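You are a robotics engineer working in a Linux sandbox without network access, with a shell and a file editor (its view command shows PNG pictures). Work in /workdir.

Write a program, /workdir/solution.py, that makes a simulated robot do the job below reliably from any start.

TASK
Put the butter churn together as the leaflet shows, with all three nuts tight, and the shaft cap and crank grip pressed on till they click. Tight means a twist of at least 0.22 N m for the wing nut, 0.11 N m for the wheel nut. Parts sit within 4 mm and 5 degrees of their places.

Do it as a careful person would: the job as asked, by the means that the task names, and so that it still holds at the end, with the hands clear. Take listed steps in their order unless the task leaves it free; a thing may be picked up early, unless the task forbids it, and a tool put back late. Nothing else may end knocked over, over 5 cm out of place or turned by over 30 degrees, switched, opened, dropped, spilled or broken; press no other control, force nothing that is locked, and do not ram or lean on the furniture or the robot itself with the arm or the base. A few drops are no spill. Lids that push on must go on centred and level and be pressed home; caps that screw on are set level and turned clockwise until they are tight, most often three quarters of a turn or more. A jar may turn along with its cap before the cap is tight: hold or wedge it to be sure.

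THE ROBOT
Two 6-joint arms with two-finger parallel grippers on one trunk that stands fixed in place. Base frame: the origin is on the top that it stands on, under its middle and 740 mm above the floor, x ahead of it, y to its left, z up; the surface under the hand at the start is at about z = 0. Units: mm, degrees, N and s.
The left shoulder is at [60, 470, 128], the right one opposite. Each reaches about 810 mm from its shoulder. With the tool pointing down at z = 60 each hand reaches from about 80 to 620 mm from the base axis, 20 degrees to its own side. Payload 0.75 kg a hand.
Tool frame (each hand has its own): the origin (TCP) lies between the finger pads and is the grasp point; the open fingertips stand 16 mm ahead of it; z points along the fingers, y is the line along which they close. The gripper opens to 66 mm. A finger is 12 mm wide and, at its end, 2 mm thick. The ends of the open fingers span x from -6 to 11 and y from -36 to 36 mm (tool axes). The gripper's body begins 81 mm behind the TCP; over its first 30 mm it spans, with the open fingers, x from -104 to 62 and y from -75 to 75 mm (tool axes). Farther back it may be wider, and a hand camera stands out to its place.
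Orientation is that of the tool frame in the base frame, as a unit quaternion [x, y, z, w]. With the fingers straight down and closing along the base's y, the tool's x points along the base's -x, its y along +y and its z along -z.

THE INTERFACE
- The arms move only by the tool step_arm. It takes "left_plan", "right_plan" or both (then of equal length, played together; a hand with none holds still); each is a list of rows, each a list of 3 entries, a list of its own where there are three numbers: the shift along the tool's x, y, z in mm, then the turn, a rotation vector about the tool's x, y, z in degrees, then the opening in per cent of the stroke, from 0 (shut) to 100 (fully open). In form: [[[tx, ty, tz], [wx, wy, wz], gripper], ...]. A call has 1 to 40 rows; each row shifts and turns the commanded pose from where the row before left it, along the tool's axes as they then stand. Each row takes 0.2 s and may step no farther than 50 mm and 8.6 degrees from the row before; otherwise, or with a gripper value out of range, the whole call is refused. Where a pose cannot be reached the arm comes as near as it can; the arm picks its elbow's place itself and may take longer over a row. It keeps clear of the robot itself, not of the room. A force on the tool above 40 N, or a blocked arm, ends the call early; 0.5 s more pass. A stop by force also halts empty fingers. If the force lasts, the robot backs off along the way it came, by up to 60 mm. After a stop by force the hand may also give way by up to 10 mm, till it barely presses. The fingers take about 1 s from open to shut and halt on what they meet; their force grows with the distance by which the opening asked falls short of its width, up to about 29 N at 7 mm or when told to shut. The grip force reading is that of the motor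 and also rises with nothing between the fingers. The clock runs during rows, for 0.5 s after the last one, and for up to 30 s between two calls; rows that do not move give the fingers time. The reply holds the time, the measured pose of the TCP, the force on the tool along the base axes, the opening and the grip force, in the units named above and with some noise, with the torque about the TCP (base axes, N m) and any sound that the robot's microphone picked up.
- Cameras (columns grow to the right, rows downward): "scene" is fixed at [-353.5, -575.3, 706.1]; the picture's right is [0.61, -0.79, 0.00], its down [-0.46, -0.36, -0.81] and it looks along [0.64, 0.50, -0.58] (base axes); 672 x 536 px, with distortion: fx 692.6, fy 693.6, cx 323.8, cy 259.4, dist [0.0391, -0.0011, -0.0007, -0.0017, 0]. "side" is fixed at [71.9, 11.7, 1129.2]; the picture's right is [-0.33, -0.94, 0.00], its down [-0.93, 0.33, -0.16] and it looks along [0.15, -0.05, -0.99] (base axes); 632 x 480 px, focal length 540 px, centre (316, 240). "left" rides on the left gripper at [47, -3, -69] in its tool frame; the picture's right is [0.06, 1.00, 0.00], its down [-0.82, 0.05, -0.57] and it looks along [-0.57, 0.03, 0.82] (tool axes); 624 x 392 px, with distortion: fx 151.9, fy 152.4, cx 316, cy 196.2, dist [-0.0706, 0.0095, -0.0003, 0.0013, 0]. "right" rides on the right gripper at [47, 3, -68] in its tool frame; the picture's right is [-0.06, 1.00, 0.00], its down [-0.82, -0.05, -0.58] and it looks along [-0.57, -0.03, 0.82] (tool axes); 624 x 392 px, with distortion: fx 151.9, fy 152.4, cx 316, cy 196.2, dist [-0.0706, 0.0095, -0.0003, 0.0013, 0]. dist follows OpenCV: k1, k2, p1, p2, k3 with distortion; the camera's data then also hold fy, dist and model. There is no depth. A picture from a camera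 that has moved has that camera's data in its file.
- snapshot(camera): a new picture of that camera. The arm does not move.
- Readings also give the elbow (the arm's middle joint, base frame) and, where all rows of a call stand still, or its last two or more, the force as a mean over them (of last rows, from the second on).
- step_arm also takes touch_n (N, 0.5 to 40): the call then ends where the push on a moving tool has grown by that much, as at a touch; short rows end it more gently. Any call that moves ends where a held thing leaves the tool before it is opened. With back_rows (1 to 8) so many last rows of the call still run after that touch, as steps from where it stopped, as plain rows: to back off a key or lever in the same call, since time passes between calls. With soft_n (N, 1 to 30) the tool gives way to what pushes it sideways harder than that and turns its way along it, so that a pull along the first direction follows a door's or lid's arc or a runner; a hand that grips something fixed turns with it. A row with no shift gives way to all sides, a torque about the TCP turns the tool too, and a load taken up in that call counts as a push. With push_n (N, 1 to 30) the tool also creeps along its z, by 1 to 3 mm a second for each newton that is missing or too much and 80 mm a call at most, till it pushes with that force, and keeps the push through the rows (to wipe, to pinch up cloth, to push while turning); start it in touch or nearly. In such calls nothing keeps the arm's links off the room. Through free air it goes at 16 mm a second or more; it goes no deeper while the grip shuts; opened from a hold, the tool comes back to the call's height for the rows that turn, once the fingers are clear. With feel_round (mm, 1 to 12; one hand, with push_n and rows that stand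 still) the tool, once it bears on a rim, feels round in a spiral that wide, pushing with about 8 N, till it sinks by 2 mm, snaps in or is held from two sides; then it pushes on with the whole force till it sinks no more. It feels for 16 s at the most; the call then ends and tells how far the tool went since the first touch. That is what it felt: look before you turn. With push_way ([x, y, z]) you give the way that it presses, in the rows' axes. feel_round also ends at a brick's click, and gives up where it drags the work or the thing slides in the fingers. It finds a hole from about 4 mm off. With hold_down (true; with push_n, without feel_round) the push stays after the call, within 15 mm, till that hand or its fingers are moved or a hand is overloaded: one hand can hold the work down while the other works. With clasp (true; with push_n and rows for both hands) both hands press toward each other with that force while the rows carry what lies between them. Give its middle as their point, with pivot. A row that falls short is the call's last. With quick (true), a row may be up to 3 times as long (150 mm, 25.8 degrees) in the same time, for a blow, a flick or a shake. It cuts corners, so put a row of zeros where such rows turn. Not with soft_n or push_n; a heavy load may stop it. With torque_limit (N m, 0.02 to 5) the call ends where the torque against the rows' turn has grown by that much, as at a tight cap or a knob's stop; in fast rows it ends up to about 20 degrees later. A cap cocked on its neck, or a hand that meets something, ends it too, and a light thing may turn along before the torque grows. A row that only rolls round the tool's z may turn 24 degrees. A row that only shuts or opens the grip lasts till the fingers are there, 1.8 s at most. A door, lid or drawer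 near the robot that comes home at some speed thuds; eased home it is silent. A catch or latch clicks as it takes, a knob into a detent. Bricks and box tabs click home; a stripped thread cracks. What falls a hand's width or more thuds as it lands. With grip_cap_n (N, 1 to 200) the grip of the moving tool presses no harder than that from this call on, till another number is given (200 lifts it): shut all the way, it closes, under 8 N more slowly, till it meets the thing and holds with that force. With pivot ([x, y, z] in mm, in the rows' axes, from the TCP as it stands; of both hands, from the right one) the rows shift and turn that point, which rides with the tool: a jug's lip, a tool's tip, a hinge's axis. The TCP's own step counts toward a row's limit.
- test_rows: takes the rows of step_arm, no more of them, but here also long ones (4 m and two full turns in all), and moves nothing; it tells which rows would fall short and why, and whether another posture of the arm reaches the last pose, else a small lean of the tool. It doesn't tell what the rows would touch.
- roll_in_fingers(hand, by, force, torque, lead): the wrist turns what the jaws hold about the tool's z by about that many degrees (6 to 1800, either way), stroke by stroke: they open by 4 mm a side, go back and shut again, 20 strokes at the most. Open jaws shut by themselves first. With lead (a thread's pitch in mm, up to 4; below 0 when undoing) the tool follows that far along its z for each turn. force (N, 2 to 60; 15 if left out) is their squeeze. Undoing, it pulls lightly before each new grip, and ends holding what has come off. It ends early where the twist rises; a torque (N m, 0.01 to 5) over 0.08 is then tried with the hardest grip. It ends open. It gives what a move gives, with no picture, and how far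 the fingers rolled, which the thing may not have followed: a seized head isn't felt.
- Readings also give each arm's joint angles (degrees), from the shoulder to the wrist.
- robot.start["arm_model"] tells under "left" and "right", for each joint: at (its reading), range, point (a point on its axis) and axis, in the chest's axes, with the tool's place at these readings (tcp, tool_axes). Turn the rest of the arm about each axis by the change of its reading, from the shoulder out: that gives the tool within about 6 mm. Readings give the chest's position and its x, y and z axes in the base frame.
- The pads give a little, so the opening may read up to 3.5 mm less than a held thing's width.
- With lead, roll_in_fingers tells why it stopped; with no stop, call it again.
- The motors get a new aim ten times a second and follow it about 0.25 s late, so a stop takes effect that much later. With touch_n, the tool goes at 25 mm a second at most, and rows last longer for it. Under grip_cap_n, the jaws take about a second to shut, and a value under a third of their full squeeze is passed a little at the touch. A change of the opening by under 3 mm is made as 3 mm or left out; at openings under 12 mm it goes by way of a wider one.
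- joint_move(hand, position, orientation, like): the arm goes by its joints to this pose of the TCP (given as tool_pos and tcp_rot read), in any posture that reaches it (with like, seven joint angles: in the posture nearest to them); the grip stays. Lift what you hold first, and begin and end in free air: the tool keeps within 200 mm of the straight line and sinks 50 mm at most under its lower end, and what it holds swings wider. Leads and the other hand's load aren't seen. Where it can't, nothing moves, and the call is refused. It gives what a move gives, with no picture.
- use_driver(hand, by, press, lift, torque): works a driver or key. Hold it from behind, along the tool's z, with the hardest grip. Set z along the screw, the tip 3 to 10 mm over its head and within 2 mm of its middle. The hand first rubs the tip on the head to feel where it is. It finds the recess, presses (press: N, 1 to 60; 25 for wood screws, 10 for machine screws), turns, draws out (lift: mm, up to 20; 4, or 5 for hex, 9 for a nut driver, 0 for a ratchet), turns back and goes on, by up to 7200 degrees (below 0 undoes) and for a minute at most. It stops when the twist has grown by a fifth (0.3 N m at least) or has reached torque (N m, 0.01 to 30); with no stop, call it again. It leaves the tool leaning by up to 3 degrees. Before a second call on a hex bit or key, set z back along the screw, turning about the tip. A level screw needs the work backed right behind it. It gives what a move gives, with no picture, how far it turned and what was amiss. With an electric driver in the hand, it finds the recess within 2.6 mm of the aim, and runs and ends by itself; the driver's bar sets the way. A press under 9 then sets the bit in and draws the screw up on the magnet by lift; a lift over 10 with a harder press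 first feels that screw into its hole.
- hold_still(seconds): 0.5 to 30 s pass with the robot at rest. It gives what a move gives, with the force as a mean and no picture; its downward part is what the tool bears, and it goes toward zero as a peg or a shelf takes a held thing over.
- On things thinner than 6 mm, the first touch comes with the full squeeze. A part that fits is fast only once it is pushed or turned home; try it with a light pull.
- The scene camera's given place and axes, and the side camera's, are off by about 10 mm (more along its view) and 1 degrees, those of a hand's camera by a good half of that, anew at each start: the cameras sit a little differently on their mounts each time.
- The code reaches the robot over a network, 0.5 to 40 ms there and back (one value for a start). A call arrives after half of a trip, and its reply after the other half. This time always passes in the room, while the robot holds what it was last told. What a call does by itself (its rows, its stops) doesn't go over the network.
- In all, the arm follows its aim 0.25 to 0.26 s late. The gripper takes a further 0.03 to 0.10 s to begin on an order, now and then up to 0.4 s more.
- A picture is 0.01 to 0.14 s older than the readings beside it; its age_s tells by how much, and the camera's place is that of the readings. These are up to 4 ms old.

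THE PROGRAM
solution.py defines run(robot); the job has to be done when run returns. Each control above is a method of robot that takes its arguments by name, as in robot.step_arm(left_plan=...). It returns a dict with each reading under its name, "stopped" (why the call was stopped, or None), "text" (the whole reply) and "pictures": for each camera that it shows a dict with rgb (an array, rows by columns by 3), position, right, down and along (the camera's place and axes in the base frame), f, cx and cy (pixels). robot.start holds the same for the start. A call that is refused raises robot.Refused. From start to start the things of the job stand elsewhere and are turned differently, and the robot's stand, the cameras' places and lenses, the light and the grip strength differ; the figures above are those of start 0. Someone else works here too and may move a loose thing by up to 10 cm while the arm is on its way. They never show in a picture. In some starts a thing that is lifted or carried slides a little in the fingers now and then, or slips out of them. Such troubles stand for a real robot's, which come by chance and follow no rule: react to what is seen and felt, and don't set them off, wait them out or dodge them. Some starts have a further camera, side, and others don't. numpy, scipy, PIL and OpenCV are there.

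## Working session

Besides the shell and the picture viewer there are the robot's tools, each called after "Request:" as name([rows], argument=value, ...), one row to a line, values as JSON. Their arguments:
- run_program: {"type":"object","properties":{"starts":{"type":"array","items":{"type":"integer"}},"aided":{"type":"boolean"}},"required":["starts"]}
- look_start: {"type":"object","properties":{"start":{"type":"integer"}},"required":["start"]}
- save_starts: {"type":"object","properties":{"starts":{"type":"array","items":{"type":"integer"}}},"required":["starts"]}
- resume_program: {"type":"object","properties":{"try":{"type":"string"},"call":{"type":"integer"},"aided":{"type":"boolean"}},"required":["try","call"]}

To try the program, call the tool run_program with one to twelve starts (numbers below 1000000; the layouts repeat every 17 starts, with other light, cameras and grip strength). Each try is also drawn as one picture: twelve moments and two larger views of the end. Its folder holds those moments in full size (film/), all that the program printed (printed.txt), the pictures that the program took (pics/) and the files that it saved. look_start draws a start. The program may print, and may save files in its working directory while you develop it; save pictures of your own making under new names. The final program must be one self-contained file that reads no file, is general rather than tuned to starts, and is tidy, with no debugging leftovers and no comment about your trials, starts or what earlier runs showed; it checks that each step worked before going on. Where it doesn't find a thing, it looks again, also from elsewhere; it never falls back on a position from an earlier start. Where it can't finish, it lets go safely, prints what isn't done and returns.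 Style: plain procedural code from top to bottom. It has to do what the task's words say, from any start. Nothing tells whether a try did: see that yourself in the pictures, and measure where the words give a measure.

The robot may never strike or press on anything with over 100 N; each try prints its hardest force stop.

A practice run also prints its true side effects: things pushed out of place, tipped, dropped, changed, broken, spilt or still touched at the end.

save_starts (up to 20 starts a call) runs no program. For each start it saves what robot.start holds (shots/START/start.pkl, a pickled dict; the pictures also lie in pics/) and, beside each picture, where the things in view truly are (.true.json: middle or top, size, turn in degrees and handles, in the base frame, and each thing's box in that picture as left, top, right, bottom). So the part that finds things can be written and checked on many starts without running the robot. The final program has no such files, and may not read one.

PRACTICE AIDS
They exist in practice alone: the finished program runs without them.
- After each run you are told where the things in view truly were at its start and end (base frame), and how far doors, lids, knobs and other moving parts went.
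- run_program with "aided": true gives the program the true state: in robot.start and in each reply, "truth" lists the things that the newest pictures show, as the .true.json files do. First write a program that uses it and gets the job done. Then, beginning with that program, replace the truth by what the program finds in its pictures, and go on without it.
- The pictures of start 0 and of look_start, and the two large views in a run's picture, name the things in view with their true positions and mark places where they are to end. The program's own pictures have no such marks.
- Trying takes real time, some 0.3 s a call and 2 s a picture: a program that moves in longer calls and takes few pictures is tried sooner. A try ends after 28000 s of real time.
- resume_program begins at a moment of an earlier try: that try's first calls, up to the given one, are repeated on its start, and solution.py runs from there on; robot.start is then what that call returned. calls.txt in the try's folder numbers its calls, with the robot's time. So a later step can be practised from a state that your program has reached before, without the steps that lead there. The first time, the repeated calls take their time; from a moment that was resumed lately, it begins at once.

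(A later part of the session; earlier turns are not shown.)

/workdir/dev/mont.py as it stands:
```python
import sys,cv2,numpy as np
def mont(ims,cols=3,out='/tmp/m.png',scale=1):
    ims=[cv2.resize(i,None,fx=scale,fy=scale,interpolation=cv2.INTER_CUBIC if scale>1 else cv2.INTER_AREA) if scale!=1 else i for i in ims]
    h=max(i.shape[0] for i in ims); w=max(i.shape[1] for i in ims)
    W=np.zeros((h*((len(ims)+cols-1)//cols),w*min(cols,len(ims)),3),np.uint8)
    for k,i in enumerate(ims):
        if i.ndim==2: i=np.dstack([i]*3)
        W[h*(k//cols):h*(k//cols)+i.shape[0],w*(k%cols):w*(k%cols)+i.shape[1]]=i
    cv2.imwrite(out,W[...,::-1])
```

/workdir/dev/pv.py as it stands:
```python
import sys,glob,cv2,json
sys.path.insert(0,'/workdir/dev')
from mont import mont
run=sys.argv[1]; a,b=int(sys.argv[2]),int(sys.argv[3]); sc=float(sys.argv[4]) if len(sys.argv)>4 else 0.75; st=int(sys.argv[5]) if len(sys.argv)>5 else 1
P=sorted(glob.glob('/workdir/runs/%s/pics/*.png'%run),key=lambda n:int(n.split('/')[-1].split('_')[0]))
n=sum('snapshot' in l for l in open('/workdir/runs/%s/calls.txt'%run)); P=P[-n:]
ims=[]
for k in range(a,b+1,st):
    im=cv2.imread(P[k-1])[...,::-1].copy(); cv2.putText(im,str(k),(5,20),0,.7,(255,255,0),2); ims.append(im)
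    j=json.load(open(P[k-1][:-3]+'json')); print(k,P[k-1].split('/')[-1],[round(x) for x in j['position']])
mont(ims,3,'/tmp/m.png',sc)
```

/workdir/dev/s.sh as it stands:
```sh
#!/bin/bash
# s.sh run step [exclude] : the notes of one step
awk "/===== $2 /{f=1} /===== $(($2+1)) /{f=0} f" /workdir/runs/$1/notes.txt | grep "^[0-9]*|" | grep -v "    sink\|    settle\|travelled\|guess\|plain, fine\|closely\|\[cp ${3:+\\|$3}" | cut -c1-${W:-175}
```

View /tmp/m.png

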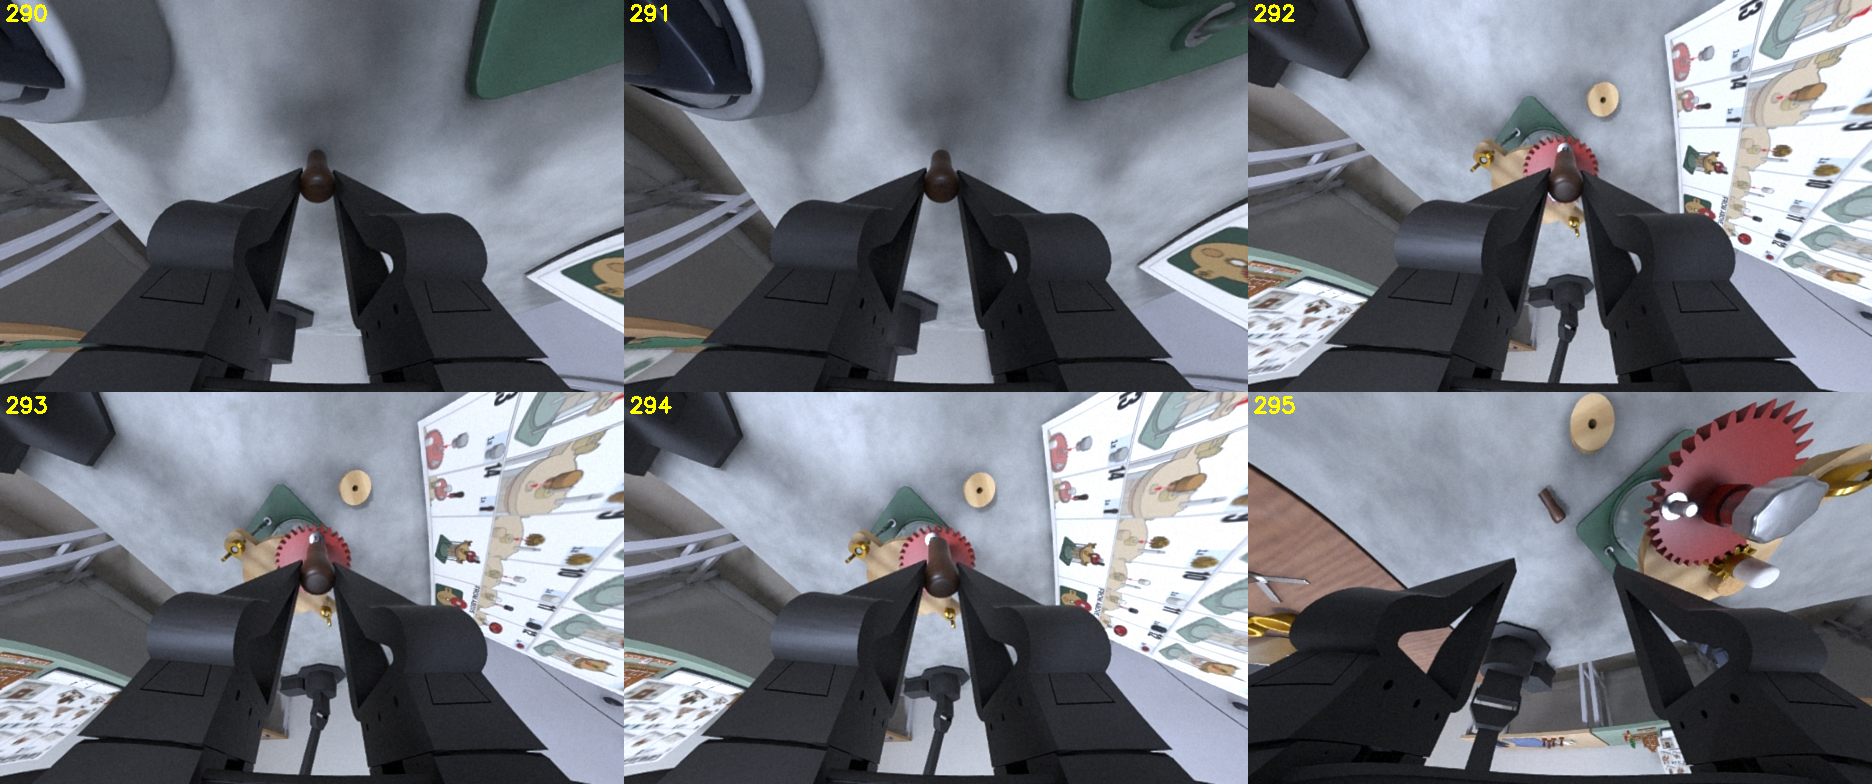

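```bash
cd /workdir; cat > dev/t100.py <<'E'
import glob,re
for d in sorted(glob.glob('runs/05[2-7]_*')):
    try: L=open(d+'/notes.txt').read().split('\n')
    except: continue
    k=[i for i,l in enumerate(L) if '===== 17' in l]
    if not k: continue
    out=[]
    prev=''
    for l in L[k[0]:]:
        t=l.split(' ',1)[1] if ' ' in l else ''
        if t.startswith('in place grip') and ' z18' in t or t.startswith('in place grip') and ' z19' in t: out.append('ip%s'%t.split()[3])
        if t.startswith('hold grip') and out and out[-1].startswith('ip'): out.append('H'+re.sub(r'\s+',',',t.split('[')[1].split(']')[0].strip()))
        if t.startswith('entered'): out.append('E%s'%t.split('[')[1].split(']')[0].split()[2])
        if t.startswith('felt'): out.append('felt')
        if t.startswith('down'): out.append('D%s'%t.split('[')[1].split(']')[0].split()[2])
        if t.startswith('seated? grip'): out.append('S%s/%s|'%(t.split('[')[1].split(']')[0].split()[2],t.split(']')[1].split()[0]))
        if 'snap' in t: out.append('SNAP')
    print(d[5:],' '.join(out)[:230])
E
python3 dev/t100.py
```

```text
052_start100 ip0.26 H-1.16,-0.22,-0.32 E-5.54 D-3.37 SNAP S0.03/0.80|
052_start102 ip0.47 H0.4,0.1,-0.18 E-7. D-0.29 SNAP S-0.04/0.70|
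052_start103 ip0.71 E-6.95 D-0.04 SNAP S0.61/0.71|
052_start104 ip0.46 H-0.18,0.1,-0.04 E-5.52 D-0.48 SNAP S0.37/0.70|
052_start105 ip0.83 E-7.79 D-0.1 SNAP S0.34/0.78|
052_start107 ip0.49 H0.29,0.17,-0.15 E-6.05 D-0.52 SNAP S-0.05/0.73|
052_start95 ip0.26 H0.47,0.31,-0.19 E-6.49 D0.1 SNAP S0.65/0.75|
052_start96 ip0.09 H0.61,0.53,0. E-6.61 D-0.52 SNAP S0.49/0.65|
052_start97 ip0.11 H-1.33,-0.96,-0.33 E-6.23 D-4.06 SNAP S-0.03/0.72|
052_start98 ip0.51 E-5.39 D-0.24 SNAP S0.03/0.80|
052_start99 ip0.17 H0.52,-0.89,0.03 E-5.61 D0.41 SNAP S0.55/0.81|
053_start108 ip0.57 E-7.84 D-0.26 SNAP S-0.33/0.81|
053_start109 ip0.82 E-6.95 D-0.46 SNAP S0.38/0.75|
053_start110 ip0.38 H0.36,0.12,-0.11 E-8.76 D-0.28 SNAP S0.36/0.67|
053_start111 ip0.57 E-6.13 D-0.72 SNAP S0.08/0.84|
053_start112 ip0.20 H0.6,-0.06,0.08 E-7.03 D0.34 SNAP S0.39/0.76|
053_start113 ip0.30 H0.05,0.55,-0.06 E-5.68 D0.07 SNAP S0.65/0.74|
053_start114 ip0.48 H0.66,-0.01,0.01 E-5.49 D0.19 SNAP S0.64/0.64|
053_start115 ip0.35 H1.32,-0.45,0.06 E-6.53 D-0.57 SNAP S0.1/0.79|
053_start116 ip0.77 E-5.49 D-0.55 SNAP S0.51/0.80|
053_start117 ip0.84 E-5.5 D-0.17 SNAP S0.73/0.73|
053_start118 ip0.94 E-6.18 D-0.43 SNAP S-0.2/0.71|
053_start119 ip0.31 H2.92,0.19,0.34 E-2.01 ip0.60 E-7.02 D0.06 SNAP S-0.07/0.76|
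054_start125 ip0.55 E-8.01 D0.49 SNAP S0.17/0.82|
054_start127 ip0.47 H0.37,0.29,-0.15 E-6.79 D-0.02 SNAP S0.57/0.80|
054_start129 ip0.39 H-0.06,-0.16,-0.19 E-5.91 D-0.18 SNAP S-0.16/0.72|
056_start142 ip0.88 H-0.08,1.35,-0.01 ip0.21 H0.82,0.26,-0.04 E-5.8 D-0.39 SNAP S0.75/0.73|
056_start143 ip0.63 E-6.16 D-0.39 SNAP S0.63/0.77|
056_start145 ip0.22 H0.5,0.4,-0.2 E-5.61 D-0.5 SNAP S0.11/0.69|
056_start151 ip0.59 E-5.93 D-0.82 SNAP S-0.38/0.77|
057_start152 ip0.87 E-6.29 D-0.29 SNAP S-0.67/0.83|
057_start153 ip0.09 H0.95,0.56,-0.14 E-5.72 D0.05 SNAP S0.32/0.75|
057_start154 ip0.42 H-0.21,0.2,0.01 E-9.29 D0.23 SNAP S0.55/0.70|
057_start157 ip0.87 H-0.09,0.08,-0.03 ip0.39 H0.63,-0.31,0.02 E-6.74 D-0.08 SNAP S0.79/0.78|
057_start158 ip0.17 H-0.45,-1.78,-0.25 E-7.42 D-4.41 SNAP S0.65/0.77|
057_start159 ip0.72 E-8.38 D-0.05 SNAP S0.32/0.74|
057_start160 ip0.71 E-1.2 ip0.58 felt E-12.45 ip0.05 H3.92,-0.53,0.33 E-5.44 D-4.73 S0.07/0.14| S-0.25/0.14| ip0.73 E-1.31 ip0.82 felt E-11.42 D0.89 S-0.04/0.10| S0.14/0.10|
057_start161 ip0.15 H1.7,0.19,-0.04 E-1.36 ip0.34 H-1.33,-0.42,-0.24 felt E-11.59 ip0.15 H2.39,-2.17,0.14 E-3.66 D10.34 S-0.16/0.19| S-0.37/0.22| ip0.17 H1.14,-0.,0.01 E-1.51 ip0.92 felt E-5.95 ip0.12 H1.08,-0.6,-0.19 E-7.14 D-3.14 S-0.15/0.18
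057_start162 ip0.44 H0.16,0.33,-0.02 E-5.35 D0.48 SNAP S-0.08/0.78|
057_start163 ip0.34 H0.94,0.09,-0.06 E-2.04 ip0.78 E-5.79 D-0.52 SNAP S0.69/0.73|
057_start164 ip0.35 H0.27,0.57,-0.05 E-6.53 D-0.5 SNAP S0.64/0.84|
```

```bash
cd /workdir; python3 dev/pv.py 057_start160 370 373 1.0; cat dev/off.py | head -80
```

```text
370 1736_left.png [403, 221, 273]
371 1738_left.png [280, 226, 241]
372 1740_left.png [284, 112, 242]
373 1742_left.png [350, 173, 272]
"offline loader: exec the src files into this namespace"
import glob,pickle,sys,time,json
sys.path.insert(0,'/workdir/dev')
from mont import mont
for _f in sorted(glob.glob('/workdir/src/[a-y]_*.py')): exec(compile(open(_f).read(),_f,'exec'))
np.set_printoptions(precision=2,suppress=True,linewidth=200)
def start(s): return pickle.load(open(f'/workdir/shots/{s}/start.pkl','rb'))
def boot(s): set_up(Record(start=start(s)))
def armof(h): return world.arms[HANDS.index(h)]
def load(path):
    d=pickle.load(open(f'/workdir/runs/{path}/log.pkl','rb')); set_up(Record(start=d['start']))
    for e in d['log']:
        if 'view' in e:
            v=Record(**e['view']); v.arm=armof(v.arm); v.arm.errors=e['errors']; place_camera(v); e['v']=v
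    return d
def virt(v,c,half=30,n=300,up=UP):
    "virtual pinhole view looking at c; +-half mm at c"
    d=np.array(c,float)-v.eye; d/=norm(d)
    if abs(d@up)>0.97: up=-v.frame[:,1]*-1
    r=np.cross(d,up); r/=norm(r); dn=np.cross(d,r)
    g=np.linspace(-half,half,n); P=c+g[None,:,None]*r+g[:,None,None]*dn
    uv=project(v,P).astype('f4'); im=cv2.remap(v.rgb,uv,None,cv2.INTER_CUBIC)
    def to(X):
        X=np.array(X,float)-v.eye; t=norm(np.array(c)-v.eye)/(X@d)
        return np.stack([(X@r*t+half)/(2*half)*(n-1),(X@dn*t+half)/(2*half)*(n-1)],-1)
    return im,to
def gam(im,g=0.75): return (255*(im/255.)**g).astype('u1')
def overlay(v,items,c,half,n=300,g=0.75):
    im,to=virt(v,c,half,n); im=gam(im,g).copy()
    for shape,p,axes in items:
        P,W=seen_edges(v,shape,p,axes)
        for u in to(P@axes.T+p):
            if 0<=u[0]<n-1 and 0<=u[1]<n-1: im[int(u[1]+.5),int(u[0]+.5)]=(0,255,255); im[int(u[1]+.5)-1,int(u[0]+.5)]=(0,0,255)
    return im
NAMES={'churn base':'base','churn jar':'jar','churn shaft':'shaft','churn paddle':'paddle','seal ring':'seal','churn lid':'lid','small pinion':'pinion','spacer bush':'spacer','crank wheel':'wheel','cork stopper':'cork','wing nut':'wing nut','shaft cap':'cap','wheel nut':'wheel nut','crank grip':'grip'}

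import cv2 as _cv
def loadrun(prefix):
    f=sorted(glob.glob(f'/workdir/runs/{prefix}*/log.pkl'))[0]; d=pickle.load(open(f,'rb')); d['dir']=f[:-8]
    world.arms=[Record(**a) for a in d['arms']]; world.shapes=make_shapes()
    d['pics']=sorted(glob.glob(d['dir']+'/pics/*.png'),key=lambda n:int(n.split('/')[-1].split('_')[0]))[-d['snaps']:]
    d['fits']=[e for e in d['log'] if e['tag']=='fit']
    return d
def unpack(d,v):
    v=Record(**v); v.arm=armof(v.arm); place_camera(v,v.errors); f=d['pics'][v.snap-1]; assert v.arm.name in f,f
    v.rgb=_cv.imread(f)[...,::-1].copy(); return v
def showfit(d,k,half=None,n=330,maxv=4,at=None):
    e=d['fits'][k]; s=world.shapes[e['name']]; p,A,sc=e['out']; c=p+A@np.array(at if at is not None else [0,0,(s.height-10)/2],float)
    if at is None and len(s.edges): c=p+A@((s.edges[:,:3].max(0)+s.edges[:,:3].min(0))/2)
    out=[]
    for v in e['views'][:maxv]:
        im=overlay(unpack(d,v),[(s,p,A)],c,half or 1.3*max(s.radius,np.ptp(s.edges[:,2])/2),n); _cv.putText(im,'%d %s %.2f'%(k,e['name'],sc),(3,12),0,.45,(255,255,0)); out.append(im)
    return out
def runviews(prefix,tags=None):
    d=loadrun(prefix); out=[]
    for e in d['log']:
        if 'view' in e and (tags is None or e['tag'] in tags):
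            v=unpack(d,e['view']); v.tag=e['tag']; out.append(v)
    return d,out

QUIET=[False]
def note(*a):
    if not QUIET[0]: print('  ',*a)
def seen(n): return ''
def cp(prefix,tag):
    "load a checkpoint into world"
    f=glob.glob(f'/workdir/runs/{prefix}*/cp_{tag}.pkl')[0]; n,d=pickle.load(open(f,'rb')); vars(world).update(d); world.shapes=make_shapes()
    for p in world.parts: p.shape=world.shapes[p.name]
    vars(world).setdefault('dice',np.random.default_rng(0)); vars(world).setdefault('setbacks',0)
    for p in world.parts: vars(p).setdefault('dropped',False)
_cp=cp
def cp(*a):
    r=_cp(*a)
    for p in world.parts: vars(p).setdefault('missed',0)
    return r
```

View /tmp/m.png

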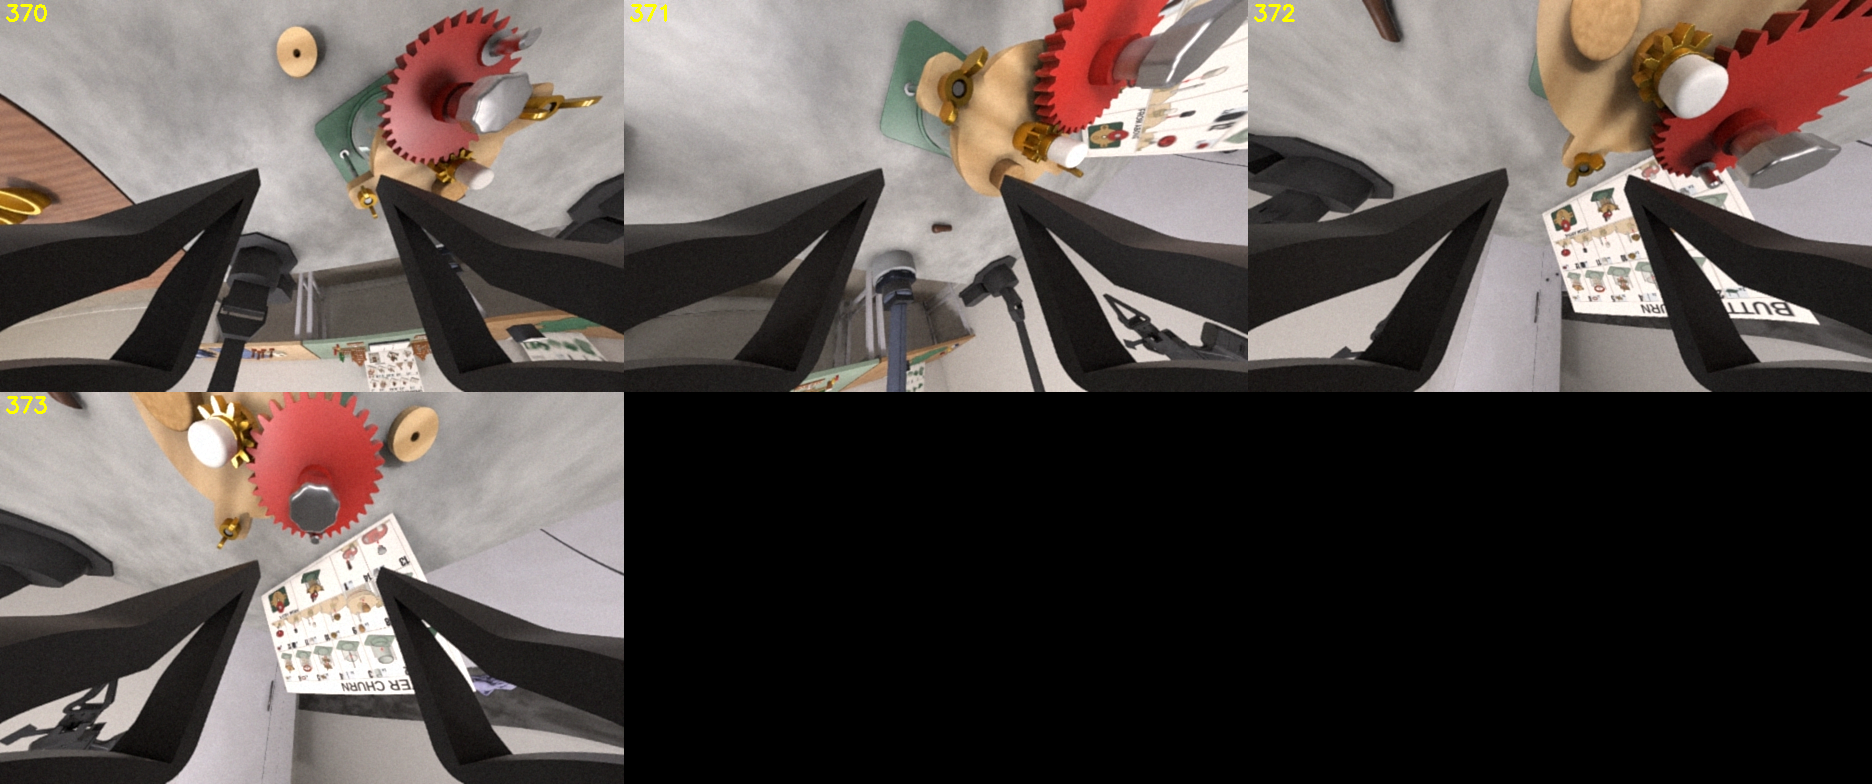

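```bash
cd /workdir; cat > dev/t101.py <<'E'
import glob,re,collections
C=collections.Counter(); F=collections.defaultdict(list)
for d in sorted(glob.glob('runs/04[5-9]_*')+glob.glob('runs/05[0-7]_*')):
    try: L=open(d+'/notes.txt').read().split('\n')
    except: continue
    step=None; n=0
    for i,l in enumerate(L):
        t=l.split(' ',1)[1] if ' ' in l else ''
        if t.startswith('====='): step=' '.join(t.split(' clock')[0].split()[3:]); C[step,'steps']+=1
        if t.startswith('entered'): C[step,'tries']+=1
        if t.startswith('felt'):
            F[step].append((d[5:],L[i+1].split(' ',1)[1][:40]))
for k in sorted(C,key=str): print(k,C[k])
for k,v in F.items():
    print(k)
    for x in v: print('   ',*x)
E
python3 dev/t101.py; W=200 dev/s.sh 057_start156 12 | head -60
```

```text
('cap', 'steps') 82
('cap', 'tries') 90
('cork', 'steps') 84
('cork', 'tries') 86
('grip', 'steps') 76
('grip', 'tries') 93
('jar', 'steps') 99
('jar', 'tries') 111
('lid', 'steps') 90
('lid', 'tries') 225
('paddle', 'steps') 181
('paddle', 'tries') 184
('pinion', 'steps') 84
('pinion', 'tries') 84
('seal', 'steps') 90
('seal', 'tries') 102
('shaft', 'steps') 100
('shaft', 'tries') 106
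('spacer', 'steps') 79
('spacer', 'tries') 81
('the base', 'steps') 99
('the first wing nut', 'steps') 84
('the parts', 'steps') 100
('wheel nut', 'steps') 79
('wheel nut', 'tries') 108
('wheel', 'steps') 79
('wheel', 'tries') 79
('wing nut', 'steps') 174
('wing nut', 'tries') 176
grip
    046_start48 entered [ 1.77 -1.86 -3.07] [ 6.7 -7.8 1
    057_start160 entered [ 10.19  -5.59 -12.45] [ 2.8 -2.
    057_start160 entered [  0.72  -0.79 -11.42] [ 7.1 -5.
    057_start161 entered [ -6.7    1.29 -11.59] [ 1.2 -1.
    057_start161 entered [-7.4  -7.55 -5.95] [ 5.3 -7.8 1
wing nut
    046_start56 entered [-1.76 -0.37 -4.96] [ 0.9 -1.2 -
    048_start79 entered [ 0.23 -0.21 -3.14] [-2.2  1.4  
    049_start87 entered [ 0.13  1.29 -4.8 ] [-2.1 -3.9 -
wheel nut
    047_start63 entered [ 3.61  1.24 -3.52] [  8.5 -14.7
    057_start152 entered [ 3.71  0.39 -3.84] [2.3 4.1 5.3
shaft
    047_start68 entered [ 1.14 -6.27 -4.07] [ 0.1  2.7 1
    047_start68 entered [ 1.19 -6.22 -4.58] [-1.1  0.8 1
    047_start68 entered [-1.34 -7.21 -6.14] [-5.1  3.8  
    047_start68 entered [ -1.59 -10.53   4.45] [-1.4 -3.
cap
    047_start72 entered [-0.45 -1.7  -0.93] [-1.9  1.8  
    047_start72 entered [-0.62  1.39 -0.98] [-4.7  6.5  
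    047_start72 entered [ 1.01 -2.73 -1.33] [-0.9 -0.1 1
    047_start72 entered [ 1.28 -2.06 -0.41] [ 0.3 -2.3 1
    047_start72 entered [-4.83  5.73 -7.45] [ 0.6 -2.3  
pinion
    053_start111 entered [  0.53  -2.08 -23.1 ] [-0.4  3.
spacer
    057_start158 entered [ 2.13 -2.57 -9.65] [ -3.6 -11.2
cork
    057_start163 entered [ -2.46  -0.19 -11.62] [-0.6 -5.
1044|213 ===== 12 the pinion clock 1970 cpu 154
1049|215 examine pinion 2 [ 399.22 -498.19    0.  ] [0. 0. 1.] -14.43 0.42 <at(395,-498) z0.0 y93.0 t0>
1053|217 square 4 [0.45 0.46 0.25 0.61 0.25] 93.24 <at(395,-498) z0.0 y93.0 t0>
1056|218 hover pinion right 30 0.63
1062|219 at grasp [ 1.3  -0.21 -0.32] 0.58
1063|219 shut 26.9 26.5
1064|220 hold pinion [-0.6  -0.43  0.24] [0.02 0.   0.1 ] 0.55
1066|221 in place pinion 0.93 156 <rel(-482,351) z27.0 y93.0 t1>
1067|221 STOPPED right stopped in row 11 (right hand): the held thing left the tool; the commanded pose is now the measured one [ 477.44 -291.91  115.18] [2.8 1.2 1.2]
1067|221 SLIP pinion 0.0 [ 477.44 -291.91  115.18] base [282.79  86.03   0.  ] <rel(-482,351) z27.0 y93.0 t1>
1067|221 TROUBLE the pinion has slipped out of the fingers
1078|224 churn lid 3 [0.19 0.15 0.  ] -0.19 0.60
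1078|224 shaft [ 0.56 -1.1  17.  ] [0. 0. 1.] -11.73 0.43 <rel(-1,1) z17.0 y-101.0 t0 old3>
1225|292 TROUBLE the pinion is not to be found
1232|295 churn lid 3 [-0.56  1.14  0.  ] 0.25 0.69
1232|295 shaft [ 0.57 -1.1  17.  ] [0. 0. 1.] -11.94 0.47 <rel(-1,1) z17.0 y-101.0 t0 old74>
1314|333 examine pinion 2 [ 455.41 -346.65   16.  ] [ 0. -0. -1.] 0.02 0.41 <rel(-482,351) z27.0 y93.0 t1 old112>
1396|371 examine pinion 2 [ 455.38 -347.57   16.  ] [-0. -0. -1.] -50.09 0.39 <rel(-482,351) z27.0 y93.0 t1 old150>
1479|409 examine pinion 2 [734.57 654.58  12.8 ] [1.   0.04 0.  ] 2.29 0.21 <rel(-482,351) z27.0 y93.0 t1 old188>
1479|409 TROUBLE the pinion cannot be made out
1487|412 churn lid 3 [ 0.24 -0.45  0.  ] -0.61 0.63
1487|412 shaft [ 0.56 -1.1  17.  ] [0. 0. 1.] -12.47 0.37 <rel(-1,1) z17.0 y-101.0 t0 old191>
1503|420 examine pinion 2 [723.62 628.88  12.8 ] [-0.01  1.    0.  ] 90.84 0.23 <rel(-482,351) z27.0 y93.0 t1 old199>
1521|428 examine pinion 2 [ 99.92 112.48   0.  ] [0. 0. 1.] 0.54 0.04 <rel(-482,351) z27.0 y93.0 t1 old207>
1540|436 examine pinion 2 [226.57 257.48  12.8 ] [ 0.55 -0.84  0.  ] -56.78 0.07 <rel(-482,351) z27.0 y93.0 t1 old215>
1540|436 TROUBLE the pinion cannot be made out
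1547|439 churn lid 3 [-0.13 -0.17  0.  ] 0.56 0.61
1547|439 shaft [ 0.57 -1.1  17.  ] [0. 0. 1.] -11.81 0.45 <rel(-1,1) z17.0 y-101.0 t0 old218>
1561|445 examine pinion 0 [ 736.27 -142.97    0.  ] [0. 0. 1.] 0.02 0.00 <rel(-482,351) z27.0 y93.0 t1 old224>
1580|453 examine pinion 2 [752.34 156.37   0.  ] [0. 0. 1.] 87.66 0.10 <rel(-482,351) z27.0 y93.0 t1 old232>
1599|461 examine pinion 2 [258.72 -87.57  12.8 ] [-0.71 -0.71  0.  ] -135.03 0.05 <rel(-482,351) z27.0 y93.0 t1 old240>
1599|461 TROUBLE the pinion cannot be made out
1606|464 churn lid 3 [-0.27  0.39  0.  ] 0.13 0.64
1606|464 shaft [ 0.57 -1.1  17.  ] [0. 0. 1.] -11.84 0.38 <rel(-1,1) z17.0 y-101.0 t0 old243>
1624|472 examine pinion 2 [347.93 163.57   0.  ] [0. 0. 1.] 172.85 0.13 <rel(-482,351) z27.0 y93.0 t1 old251>
1638|478 examine pinion 0 [ 735.77 -145.61    0.  ] [0. 0. 1.] 0.02 0.00 <rel(-482,351) z27.0 y93.0 t1 old257>
1657|486 examine pinion 2 [181.03 -52.03   0.  ] [0. 0. 1.] -89.17 0.04 <rel(-482,351) z27.0 y93.0 t1 old265>
1657|486 TROUBLE the pinion cannot be made out
1665|489 churn lid 3 [ 0.52 -0.7   0.  ] 0.15 0.64
1665|489 shaft [ 0.57 -1.1  17.  ] [0. 0. 1.] -13.92 0.43 <rel(-1,1) z17.0 y-101.0 t0 old268>
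1684|497 examine pinion 2 [300.47 161.09  12.8 ] [0.66 0.75 0.  ] 48.78 0.21 <rel(-482,351) z27.0 y93.0 t1 old276>
1697|503 examine pinion 0 [ 735.55 -145.39    0.  ] [0. 0. 1.] 0.02 0.00 <rel(-482,351) z27.0 y93.0 t1 old282>
1718|511 examine pinion 2 [743.16 156.01  12.8 ] [ 1.   -0.01  0.  ] -0.76 0.08 <rel(-482,351) z27.0 y93.0 t1 old290>
1718|511 TROUBLE the pinion cannot be made out
1724|514 churn lid 3 [0.08 0.73 0.  ] -0.71 0.66
1724|514 shaft [ 0.56 -1.1  17.  ] [0. 0. 1.] -12.79 0.50 <rel(-1,1) z17.0 y-101.0 t0 old293>
1741|522 examine pinion 2 [ 245.27 -110.48    0.  ] [0. 0. 1.] -33.28 0.04 <rel(-482,351) z27.0 y93.0 t1 old301>
1762|530 examine pinion 2 [342.57   3.22  12.8 ] [ 0.98 -0.21  0.  ] -12.25 0.12 <rel(-482,351) z27.0 y93.0 t1 old309>
1781|538 examine pinion 2 [309.83 170.06  12.8 ] [0.47 0.88 0.  ] 62.16 0.14 <rel(-482,351) z27.0 y93.0 t1 old317>
1781|538 TROUBLE the pinion cannot be made out
1787|541 churn lid 3 [ 0.21 -0.42  0.  ] 0.33 0.66
1787|541 shaft [ 0.56 -1.1  17.  ] [0. 0. 1.] -11.95 0.47 <rel(-1,1) z17.0 y-101.0 t0 old320>
1801|547 examine pinion 0 [ 735.96 -145.69    0.  ] [0. 0. 1.] 0.01 0.00 <rel(-482,351) z27.0 y93.0 t1 old326>
1820|555 examine pinion 2 [174.04 -56.3    0.  ] [0. 0. 1.] -90.79 0.02 <rel(-482,351) z27.0 y93.0 t1 old334>
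1840|563 examine pinion 2 [327.26 287.7   12.8 ] [-0.2  -0.98  0.  ] -101.57 0.08 <rel(-482,351) z27.0 y93.0 t1 old342>
1840|563 TROUBLE the pinion cannot be made out
1846|566 churn lid 3 [-0.79 -0.21  0.  ] -0.39 0.62
1846|566 shaft [ 0.56 -1.1  17.  ] [0. 0. 1.] -10.72 0.49 <rel(-1,1) z17.0 y-101.0 t0 old345>
1863|574 examine pinion 2 [130.19 134.85   0.  ] [0. 0. 1.] -132.38 0.02 <rel(-482,351) z27.0 y93.0 t1 old353>
1881|582 examine pinion 2 [368.24  14.79   0.  ] [0. 0. 1.] -0.91 0.10 <rel(-482,351) z27.0 y93.0 t1 old361>
```

```bash
cd /workdir; cat src/k_find.py
```

```text
# ---------------------------------------------------------------- finding the parts

# The range of each part's colour against the table's, in logarithms: lightness, red over green, green over blue.
BRASS = (-1.5, 0.1), (0.1, 0.38), (0.4, 1.5)
COLOURS = {
    "base": ((-0.5, -0.1), (-0.26, -0.13), (0.03, 0.14)),
    "lid": ((-0.35, 0.2), (0.1, 0.25), (0.19, 0.38)),
    "seal": ((-0.6, -0.1), (0.4, 0.9), (0.22, 0.55)),
    "wheel": ((-0.8, -0.1), (0.55, 1.4), (-0.05, 0.16)),
    "jar": ((-0.2, 0.0), (-0.12, -0.04), (-0.01, 0.03)),
    "paddle": ((-1.1, 0.1), (0.1, 0.27), (0.2, 0.45)),
    "cork": ((-0.5, 0.15), (0.14, 0.3), (0.24, 0.44)),
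    "holder": ((-0.5, 0.2), (0.1, 0.25), (0.19, 0.38)),
    "grip": ((-1.3, -0.4), (0.12, 0.4), (0.02, 0.18)),
    "pinion": BRASS,
    "wing nut": BRASS,
    "spacer": ((-1.5, -0.4), (-0.05, 0.04), (-0.06, 0.04)),
    "cap": ((0.14, 0.7), (-0.04, 0.04), (-0.04, 0.04)),
    "wheel nut": ((-0.7, 0.5), (-0.04, 0.04), (-0.05, 0.04)),
}
LOOKALIKES = ("spacer", "cap", "wheel nut"), ("pinion", "wing nut"), ("paddle", "cork")
BARE_TABLE = (-0.06, 0.06), (-0.02, 0.02), (-0.02, 0.02)
SHADED_TABLE = (-0.3, 0.12), (-0.03, 0.03), (-0.03, 0.03)


def rests(part):
    """The ways in which a part may rest: its axes and the height of its origin."""
    ways = [(np.eye(3), 0)]
    if part.name in ("wing nut", "grip") or part.dropped and part.name in LYING:
        ways.append(LYING[part.name])
    if part.dropped and part.name == "wing nut":
        ways.append((rot_x(124), 12.7))
    if part.dropped and part.name == "wheel nut":
        ways.append((rot_y(71.5), 7.4))
    if part.dropped and part.name in ("cork", "pinion", "cap", "wheel nut"):
        ways.append((rot_x(180), part.shape.height - 10))
    return ways


def open_pixels(view):
    """The pixels of a view that neither the hand nor the jar hides."""
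    mask, jar = np.zeros(view.rgb.shape[:2], np.uint8), named("jar")
    mask[2:175, 2:-2] = 1
    if jar.found:
        rims = project(view, moved(jar.shape.balls, jar.p, jar.axes)[:, :3])
        cv2.fillPoly(mask, [cv2.convexHull(rims.astype(np.int32))], 0)
    return mask


def top_view(views):
    """The table as seen from above, in colours against the table's own: the median of the five best views of each cell."""
    grid = MAP + np.float32([0, 0, 7])
    layers, weights = np.full((5,) + MAP.shape, np.inf, np.float32), np.zeros((5,) + MAP.shape[:2], np.float32)
    for view in views:
        pixels, distance = project(view, grid), norm(grid - view.eye)
        shown = sample(open_pixels(view), pixels) * (distance < 1.9 * view.eye[2])
        tones = np.log(view.rgb.astype(np.float32) + 6) - np.float32(view.table_light + view.table_hue)
        tones = np.where(view.rgb > 244, tones.max(2, keepdims=True), tones)  # a colour that is blown out may be brighter still
        weight = shown * view.eye[2] ** 2 / distance ** 4
        better = weight > weights.min(0)
        cells = (weights.argmin(0)[better], *np.nonzero(better))
        layers[cells], weights[cells] = sample(tones, pixels)[better], weight[better]
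    count = (weights > 0).sum(0)
    tones = np.take_along_axis(np.sort(layers, 0), ((count - 1).clip(0) // 2)[None, ..., None], 0)[0]
    tones[count == 0] = -3
    light = tones.mean(2)
    grey = np.float32((abs(tones - light[..., None]).max(2) < 0.04) & (abs(light) < 0.6))
    around = masked_blur(light, grey, 10)
    around = masked_blur(light, grey * (abs(light - around) < 0.1), 8)
    return np.dstack([light - around, tones[..., 0] - tones[..., 1], tones[..., 1] - tones[..., 2]])


def likeness(top, colour, leeway=1):
    """How well each cell of the top view agrees with a range of colours, from 0 to 1."""
    low, high = np.float32(colour).T
    slack = leeway * (np.float32([0.03, 0.006, 0.006]) + 0.12 * np.minimum(abs(low), abs(high)))
    return np.exp(-0.5 * ((np.maximum(np.maximum(low - top, top - high), 0) / slack) ** 2).sum(2))


def silhouette(shape, p, axes, half):
    """The cells round the origin that a part covers."""
    marks = np.arange(-3 * half - 1, 3 * half + 2) * CELL / 3
    points = np.stack(np.meshgrid(marks, marks, [2.0, 7.0, 12.0], indexing="ij"), -1)
    covered = inside(shape, (points.reshape(-1, 3) - p) @ axes).reshape(points.shape[:3]).any(2)
    return cv2.resize(np.float32(covered), (2 * half + 1,) * 2, interpolation=cv2.INTER_AREA)


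def free_cells(but=None):
    """The cells of the map that no known thing covers."""
    free = np.ones(MAP.shape[:2], np.float32)
    feet = [hoop(105, 0, 8, arm.shoulder[:2]) for arm in world.arms] + [hoop(60, 0, 8, (-10, 0))]
    stand = (world.leaflet_balls[:, None, :2] + circle(23)[::8]).reshape(-1, 2)
    for balls in feet + [stand] + [footprint(part) for part in world.parts if part.found and part is not but]:
        outline = cv2.convexHull(np.round(map_pixels(balls)).astype(np.int32))
        cv2.fillPoly(free, [outline], 0)
        cv2.polylines(free, [outline], True, 0, 5)
    return free


def lies_free(part):
    return sample(free_cells(part), map_pixels(middle(part))) > 0.5


def failures(part):
    """How often a part has been looked for in vain, up to four times: each time, more things are taken into account."""
    return min(len(part.looked_at) + part.missed, 4)


def candidates(part, axes, z, top, count):
    """The likeliest poses in the top view of a part that rests in this way, each with its score."""
    shape = world.shapes.get(part.name + " from afar", part.shape)
    p = at_height(-axes[:, 2] * (shape.height - 10) / 2, z)
    half = int(max(shape.radius, 25) / CELL) + 12
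    body = silhouette(shape, p, axes, half)
    away = ndimage.distance_transform_edt(body < 0.3) * CELL - {"jar": 14, "paddle": 7}.get(part.name, 0)
    rim = np.float32((away > 3) & (away < 11))
    like = likeness(top, COLOURS[part.name], 1 + failures(part) / 2) * (1 - likeness(top, BARE_TABLE)) * free_cells()
    unlike = np.maximum(like, 0.6 * (1 - likeness(top, SHADED_TABLE)))
    period = 360 if abs(axes[2, 2]) < 0.9 else shape.period * (shape.radius > 44 or part.name == "wing nut")
    yaws, scores = np.arange(0, max(period, 1), 6 if shape.radius > 60 else 15), []
    for yaw in yaws:
        turn = cv2.getRotationMatrix2D((half, half), float(yaw), 1)
        within, around = (cv2.warpAffine(k, turn, k.shape) / k.sum() for k in (body, rim))
        scores.append(cv2.filter2D(like, -1, within) - cv2.filter2D(unlike, -1, around))
    score, found = np.max(scores, 0), []
    for spot in part.looked_at:
        score[norm(MAP - at_height(spot, 0)) < 25] *= 0.75
    while len(found) < count and score.max() > 0.05:
        cell = np.unravel_index(score.argmax(), score.shape)
        turn = rot_z(yaws[np.argmax([s[cell] for s in scores])])
        found.append(Record(name=part.name, shape=shape, p=MAP[cell] + turn @ p, axes=turn @ axes, score=score[cell]))
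        score[norm(MAP - MAP[cell]) < max(1.2 * shape.radius, 22)] = -1
    return found


def nearest_views(views, p, count):
    """The views that show a point of the table best."""
    shown = [view for view in views for u, v in [project(view, p)] if 20 < u < view.rgb.shape[1] - 20 and 15 < v < 170]
    return sorted(shown, key=lambda view: norm(view.eye - p))[:count]


def refit_either_way(part, views, spread):
    """Fits a part as it is taken to lie and, where that may be mistaken, also turned about."""
    two_ways = part.name == "lid" or abs(part.axes[2, 2]) < 0.9
    turns = range(0, 360, 30 if part.name == "wheel" else 180 if two_ways else 360)
    guesses = [Record(**{**vars(part), "p": middle(part) + rot_z(turn) @ (part.p - middle(part)),
                         "axes": rot_z(turn) @ part.axes, "stands_for": part}) for turn in turns]
    supports = [refit(guess, views, spread) for guess in guesses]
    best = int(np.argmax([support * crispness(views, guess) ** 0.5 for guess, support in zip(guesses, supports)]))
    part.p, part.axes = guesses[best].p, guesses[best].axes
    return supports[best]


def find_parts(views, wanted):
    """Finds parts by their colour and outline from above, and proves each by its edges in the views."""
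    for part in wanted:
        part.found = False
    if named("shaft").in_holder:
        named("shaft").found = named("holder").found
    top = top_view(views)
    for part in wanted:
        count = (3 if part.shape.radius > 50 else 14 if part.name == "wheel nut" else 8) + 2 * failures(part)
        spread = {"jar": 8, "paddle": 9, "holder": 14, "wheel nut": 14}.get(part.name, 4)
        guesses, proven = [guess for rest in rests(part) for guess in candidates(part, *rest, top, count)], []
        for guess in sorted(guesses, key=lambda guess: -guess.score)[:count * (1 + part.dropped)]:
            near = nearest_views(views, middle(guess), 6)
            guess.support = refit_either_way(guess, near, spread)
            merit = (guess.score + (2.5 if len(near) > 1 else 1.7) * guess.support
                     - 0.4 * sum(norm(guess.p - p) < 25 for p in part.looked_at)
                     - part.p.any() * np.clip(norm((guess.p - part.p)[:2]) / 250 - 0.4, 0, 0.8))
            note('guess', part.name, guess.p, '%.2f %.2f' % (guess.score, guess.support), len(near))
            if guess.support > (0.36 if part.name in ("holder", "cork") else 0.2) and lies_free(guess):
                proven.append((merit, len(proven), guess))
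                if merit > (1.8 if part.shape.radius > 20 else 2.3):
                    break
        part.missed += not proven
        if proven:
            guess = max(proven)[2]
            part.p, part.axes, part.support, part.found = guess.p, guess.axes, guess.support, True
        if proven and part.name == "jar":
            top = top_view(views)
        if proven and part.name == "holder" and named("shaft").in_holder:
            named("shaft").p, named("shaft").found = part.p + 4 * UP, True


def search(wanted):
    """Looks for parts again: first round the place where they were, then all over the table from new places."""
    for turn, count in ((0, 6), (5, 32), (-5, 32))[len(wanted) > 1:]:
        poses = [(arm, (out + turn, radius, z, yaw + 5 * turn, pitch, roll))
                 for arm in world.arms for out, radius, z, yaw, pitch, roll in MAIN_POSES + BACK_POSES]
        nearness = [min(norm((survey_pose(arm, *pose)[0] - part.p)[:2]) for part in wanted) for arm, pose in poses]
        poses = [poses[n] for n in sorted(np.argsort(nearness)[:count])]
        views = []
        for arm in world.arms:
            if any(owner is arm for owner, _ in poses):
                make_way(arm)
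                views += survey_views(arm, [pose for owner, pose in poses if owner is arm], 20)
        find_parts(views, wanted)
        wanted = [part for part in wanted if not part.found]
        if not wanted:
            return
    raise Missing("the %s is not to be found" % wanted[0].name)


def survey():
    """Finds the leaflet's stand, calibrates both arms and finds all parts."""
    for arm in world.arms:
        arm.errors = np.zeros(17)
        reset_aim(arm)
        rise(arm)
    for arm in world.arms:
        go_high(arm, *survey_pose(arm, 0, 250, HIGH))
    tracks = [track for arm in world.arms for track in leaflet_tracks(arm)]
    find_leaflet(tracks, 25)
    views = []
    for arm in world.arms:
        views += survey_views(arm, MAIN_POSES, 20) + survey_views(arm, BACK_POSES, 30)
        park(arm)
    gap = calibrate(views, ((16, 1), (10, 2), (4, 4)))
    note('calibrated', len(views), gap)
    if gap > 3:
        raise Trouble("the arms cannot be calibrated")
    for track in tracks:
        for view, _ in track:
            place_camera(view)
    find_leaflet(tracks, 7)
    wanted = [part for part in world.parts if part.name in COLOURS]
    find_parts(views, wanted)
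    if not all(part.found for part in wanted):
        search([part for part in wanted if not part.found])
    for part in wanted:
        if not is_seen(part, part.support - 0.05):
            examine(part)
    corners = [part.p for part in world.parts] + [arm.shoulder for arm in world.arms]
    world.table = cv2.convexHull(np.float32(corners)[:, :2].copy())


def stands_in_holder(shaft):
    """Fits the holder to pictures from close by, and the shaft in it; tells whether the shaft is there."""
    holder = named("holder")
    for _ in range(3):
        shaft.p, shaft.axes, shaft.found, shaft.in_holder = holder.p + 4 * UP, rot_z(bearing(shaft.axes[:, 0])), True, True
        arm = nearest_arm(holder.p)
        make_way(arm)
        views = look_round(arm, holder.p + 100 * UP, 145, (30, 45), (-40, 40))
        if is_seen(holder, refit(holder, views, 3)):
            shaft.p, shaft.axes, support = fit(views, shaft.shape, holder.p + 4 * UP, shaft.axes, [1, 1, 0, 1, 1, 30])
            note('examine shaft', len(views), shaft.p, '%.2f' % support, seen('shaft'))
            shaft.found = shaft.in_holder = is_seen(shaft, support)
            return shaft.found
        holder.looked_at.append(holder.p)
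        search([holder])
    raise Trouble("the shaft's holder cannot be made out")


def lookalikes(part):
    """The loose parts that may have been mistaken for this one."""
    kinds = next((kinds for kinds in LOOKALIKES if part.name in kinds), ())
    return [other for other in world.parts
            if other.name in kinds and other is not part and not other.fitted and other.p[2] < 15]


def examine(part):
    """Fits a loose part to pictures from close by; searches for it where it is gone."""
    where = part.p
    if part.name == "shaft" and (part.in_holder or not part.found):
        if stands_in_holder(part):
            return
        part.p, part.dropped = where, True
        raise Missing("the shaft is not in its holder")
    for _ in range(3):
        searched = not part.found
        if searched:
            search([part] + (lookalikes(part) if len(part.looked_at) + world.setbacks > 1 and part.looked_at else []))
        arm = nearest_arm(part.p)
        make_way(arm)
        views = look_round(arm, middle(part), 92 + 0.8 * part.shape.radius + 0.6 * part.shape.height, (55, 68, 42), (-35, 35))
        support = fit_closely(part, views)
        if not (is_seen(part, support - 0.1) or part.dropped):
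            part.dropped = True
            support = fit_closely(part, views)
        note('examine', part.name, len(views), part.p, part.axes[:, 2], bearing(part.axes[:, 0]), '%.2f' % support, seen(part.name))
        if is_seen(part, support) and (lies_free(part) or not searched):
            if part.name == "pinion" and upright(part):
                find_square(part, views + look_round(arm, part.p + 16 * UP, 78, (70, 60), (-45, 45)))
            return
        part.found = False
        part.looked_at.append(part.p)
    raise Trouble("the %s cannot be made out" % part.name)


def fit_closely(part, views):
    """Fits a resting part by its plain shape, in each way that it may have come to rest, then by its teeth if it has any."""
    plain = world.shapes.get(part.name + " from afar", world.shapes[part.name])
    guesses = [Record(**{**vars(part), "shape": plain, "stands_for": part})]
    for axes, z in rests(part) if part.dropped else ():
        for yaw in (0, 45, 90, 135) if abs(axes[2, 2]) < 0.9 else (bearing(part.axes[:, 0]),):
            p = at_height(middle(part) - rot_z(yaw) @ axes[:, 2] * (plain.height - 10) / 2, z)
            guesses.append(Record(**{**vars(guesses[0]), "p": p, "axes": rot_z(yaw) @ axes}))
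    supports = [refit_either_way(guess, views, 6 if part.dropped else 3.5) for guess in guesses]
    best, support = guesses[int(np.argmax(supports + 0.03 * np.array([upright(guess) for guess in guesses])))], max(supports)
    part.p, part.axes, part.shape = best.p, best.axes, world.shapes[part.name] if upright(best) else plain
    if part.shape is not plain:
        spread = [2.5, 2.5, 0, 0, 0, 4] if part.name == "wheel" else [1, 1, 0, 0, 0, 15]
        part.p, part.axes, fine = fit(views, part.shape, part.p, part.axes, spread, neighbours(part))
        support = max(support, fine)
    if part.name == "wheel":
        find_pin(part, views)
    note('closely', np.array(supports), support)
    return support


def find_pin(wheel, views):
    """Turns the wheel's model on by whole teeth till its crank pin agrees with the views."""
    pin, turns = world.shapes["crank pin"], [rot_z(11.25 * k) @ wheel.axes for k in range(-16, 16)]
    supports = [fit(views, pin, wheel.p, axes, [0.6, 0.6, 0, 0, 0, 0.7], search=False)[2] for axes in turns]
    note('pin', np.argmax(supports) - 16, np.sort(supports)[-3:])
    if max(supports) > 0.15:
        wheel.axes = turns[int(np.argmax(supports))]


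def find_square(pinion, views):
    """Turns the pinion's model on by whole teeth till its square hole agrees with the views."""
    pinion.p, pinion.axes, _ = fit(views, pinion.shape, pinion.p, pinion.axes, [0.7, 0.7, 0.5, 0, 0, 4], neighbours(pinion))
    hole, turns = world.shapes["pinion's hole"], [rot_z(36 * k) @ pinion.axes for k in range(5)]
    supports = [fit(views, hole, pinion.p, axes, [0.2, 0.2, 0.2, 0, 0, 0.3], search=False)[2] for axes in turns]
    pinion.axes = turns[int(np.argmax(supports))]
    note('square', len(views), np.array(supports), bearing(pinion.axes[:, 0]), seen('pinion'))
```

```bash
cd /workdir; python3 dev/pv.py 057_start156 331 333 1.0; cp /tmp/m.png /tmp/m1.png; ls runs/057_start156/film; grep -n -i -E "thud|heard" runs/057_start156/notes.txt | tail -5; tail -5 runs/057_start156/printed.txt | cut -c1-300
```

```text
331 1378_right.png [-204, -344, 296]
332 1380_right.png [395, -330, 113]
333 1382_right.png [418, -403, 111]
00_0s.png
01_82s.png
02_221s.png
03_342s.png
04_675s.png
05_1036s.png
06_1439s.png
07_1983s.png
08_2713s.png
09_3173s.png
10_3716s.png
11_4215s.png
Trying again: the pinion cannot be made out
Trying again: the pinion cannot be made out
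Trying again: the pinion cannot be made out
Trying again: the pinion cannot be made out
FAILED 12 the pinion Trouble('the pinion cannot be made out')
```

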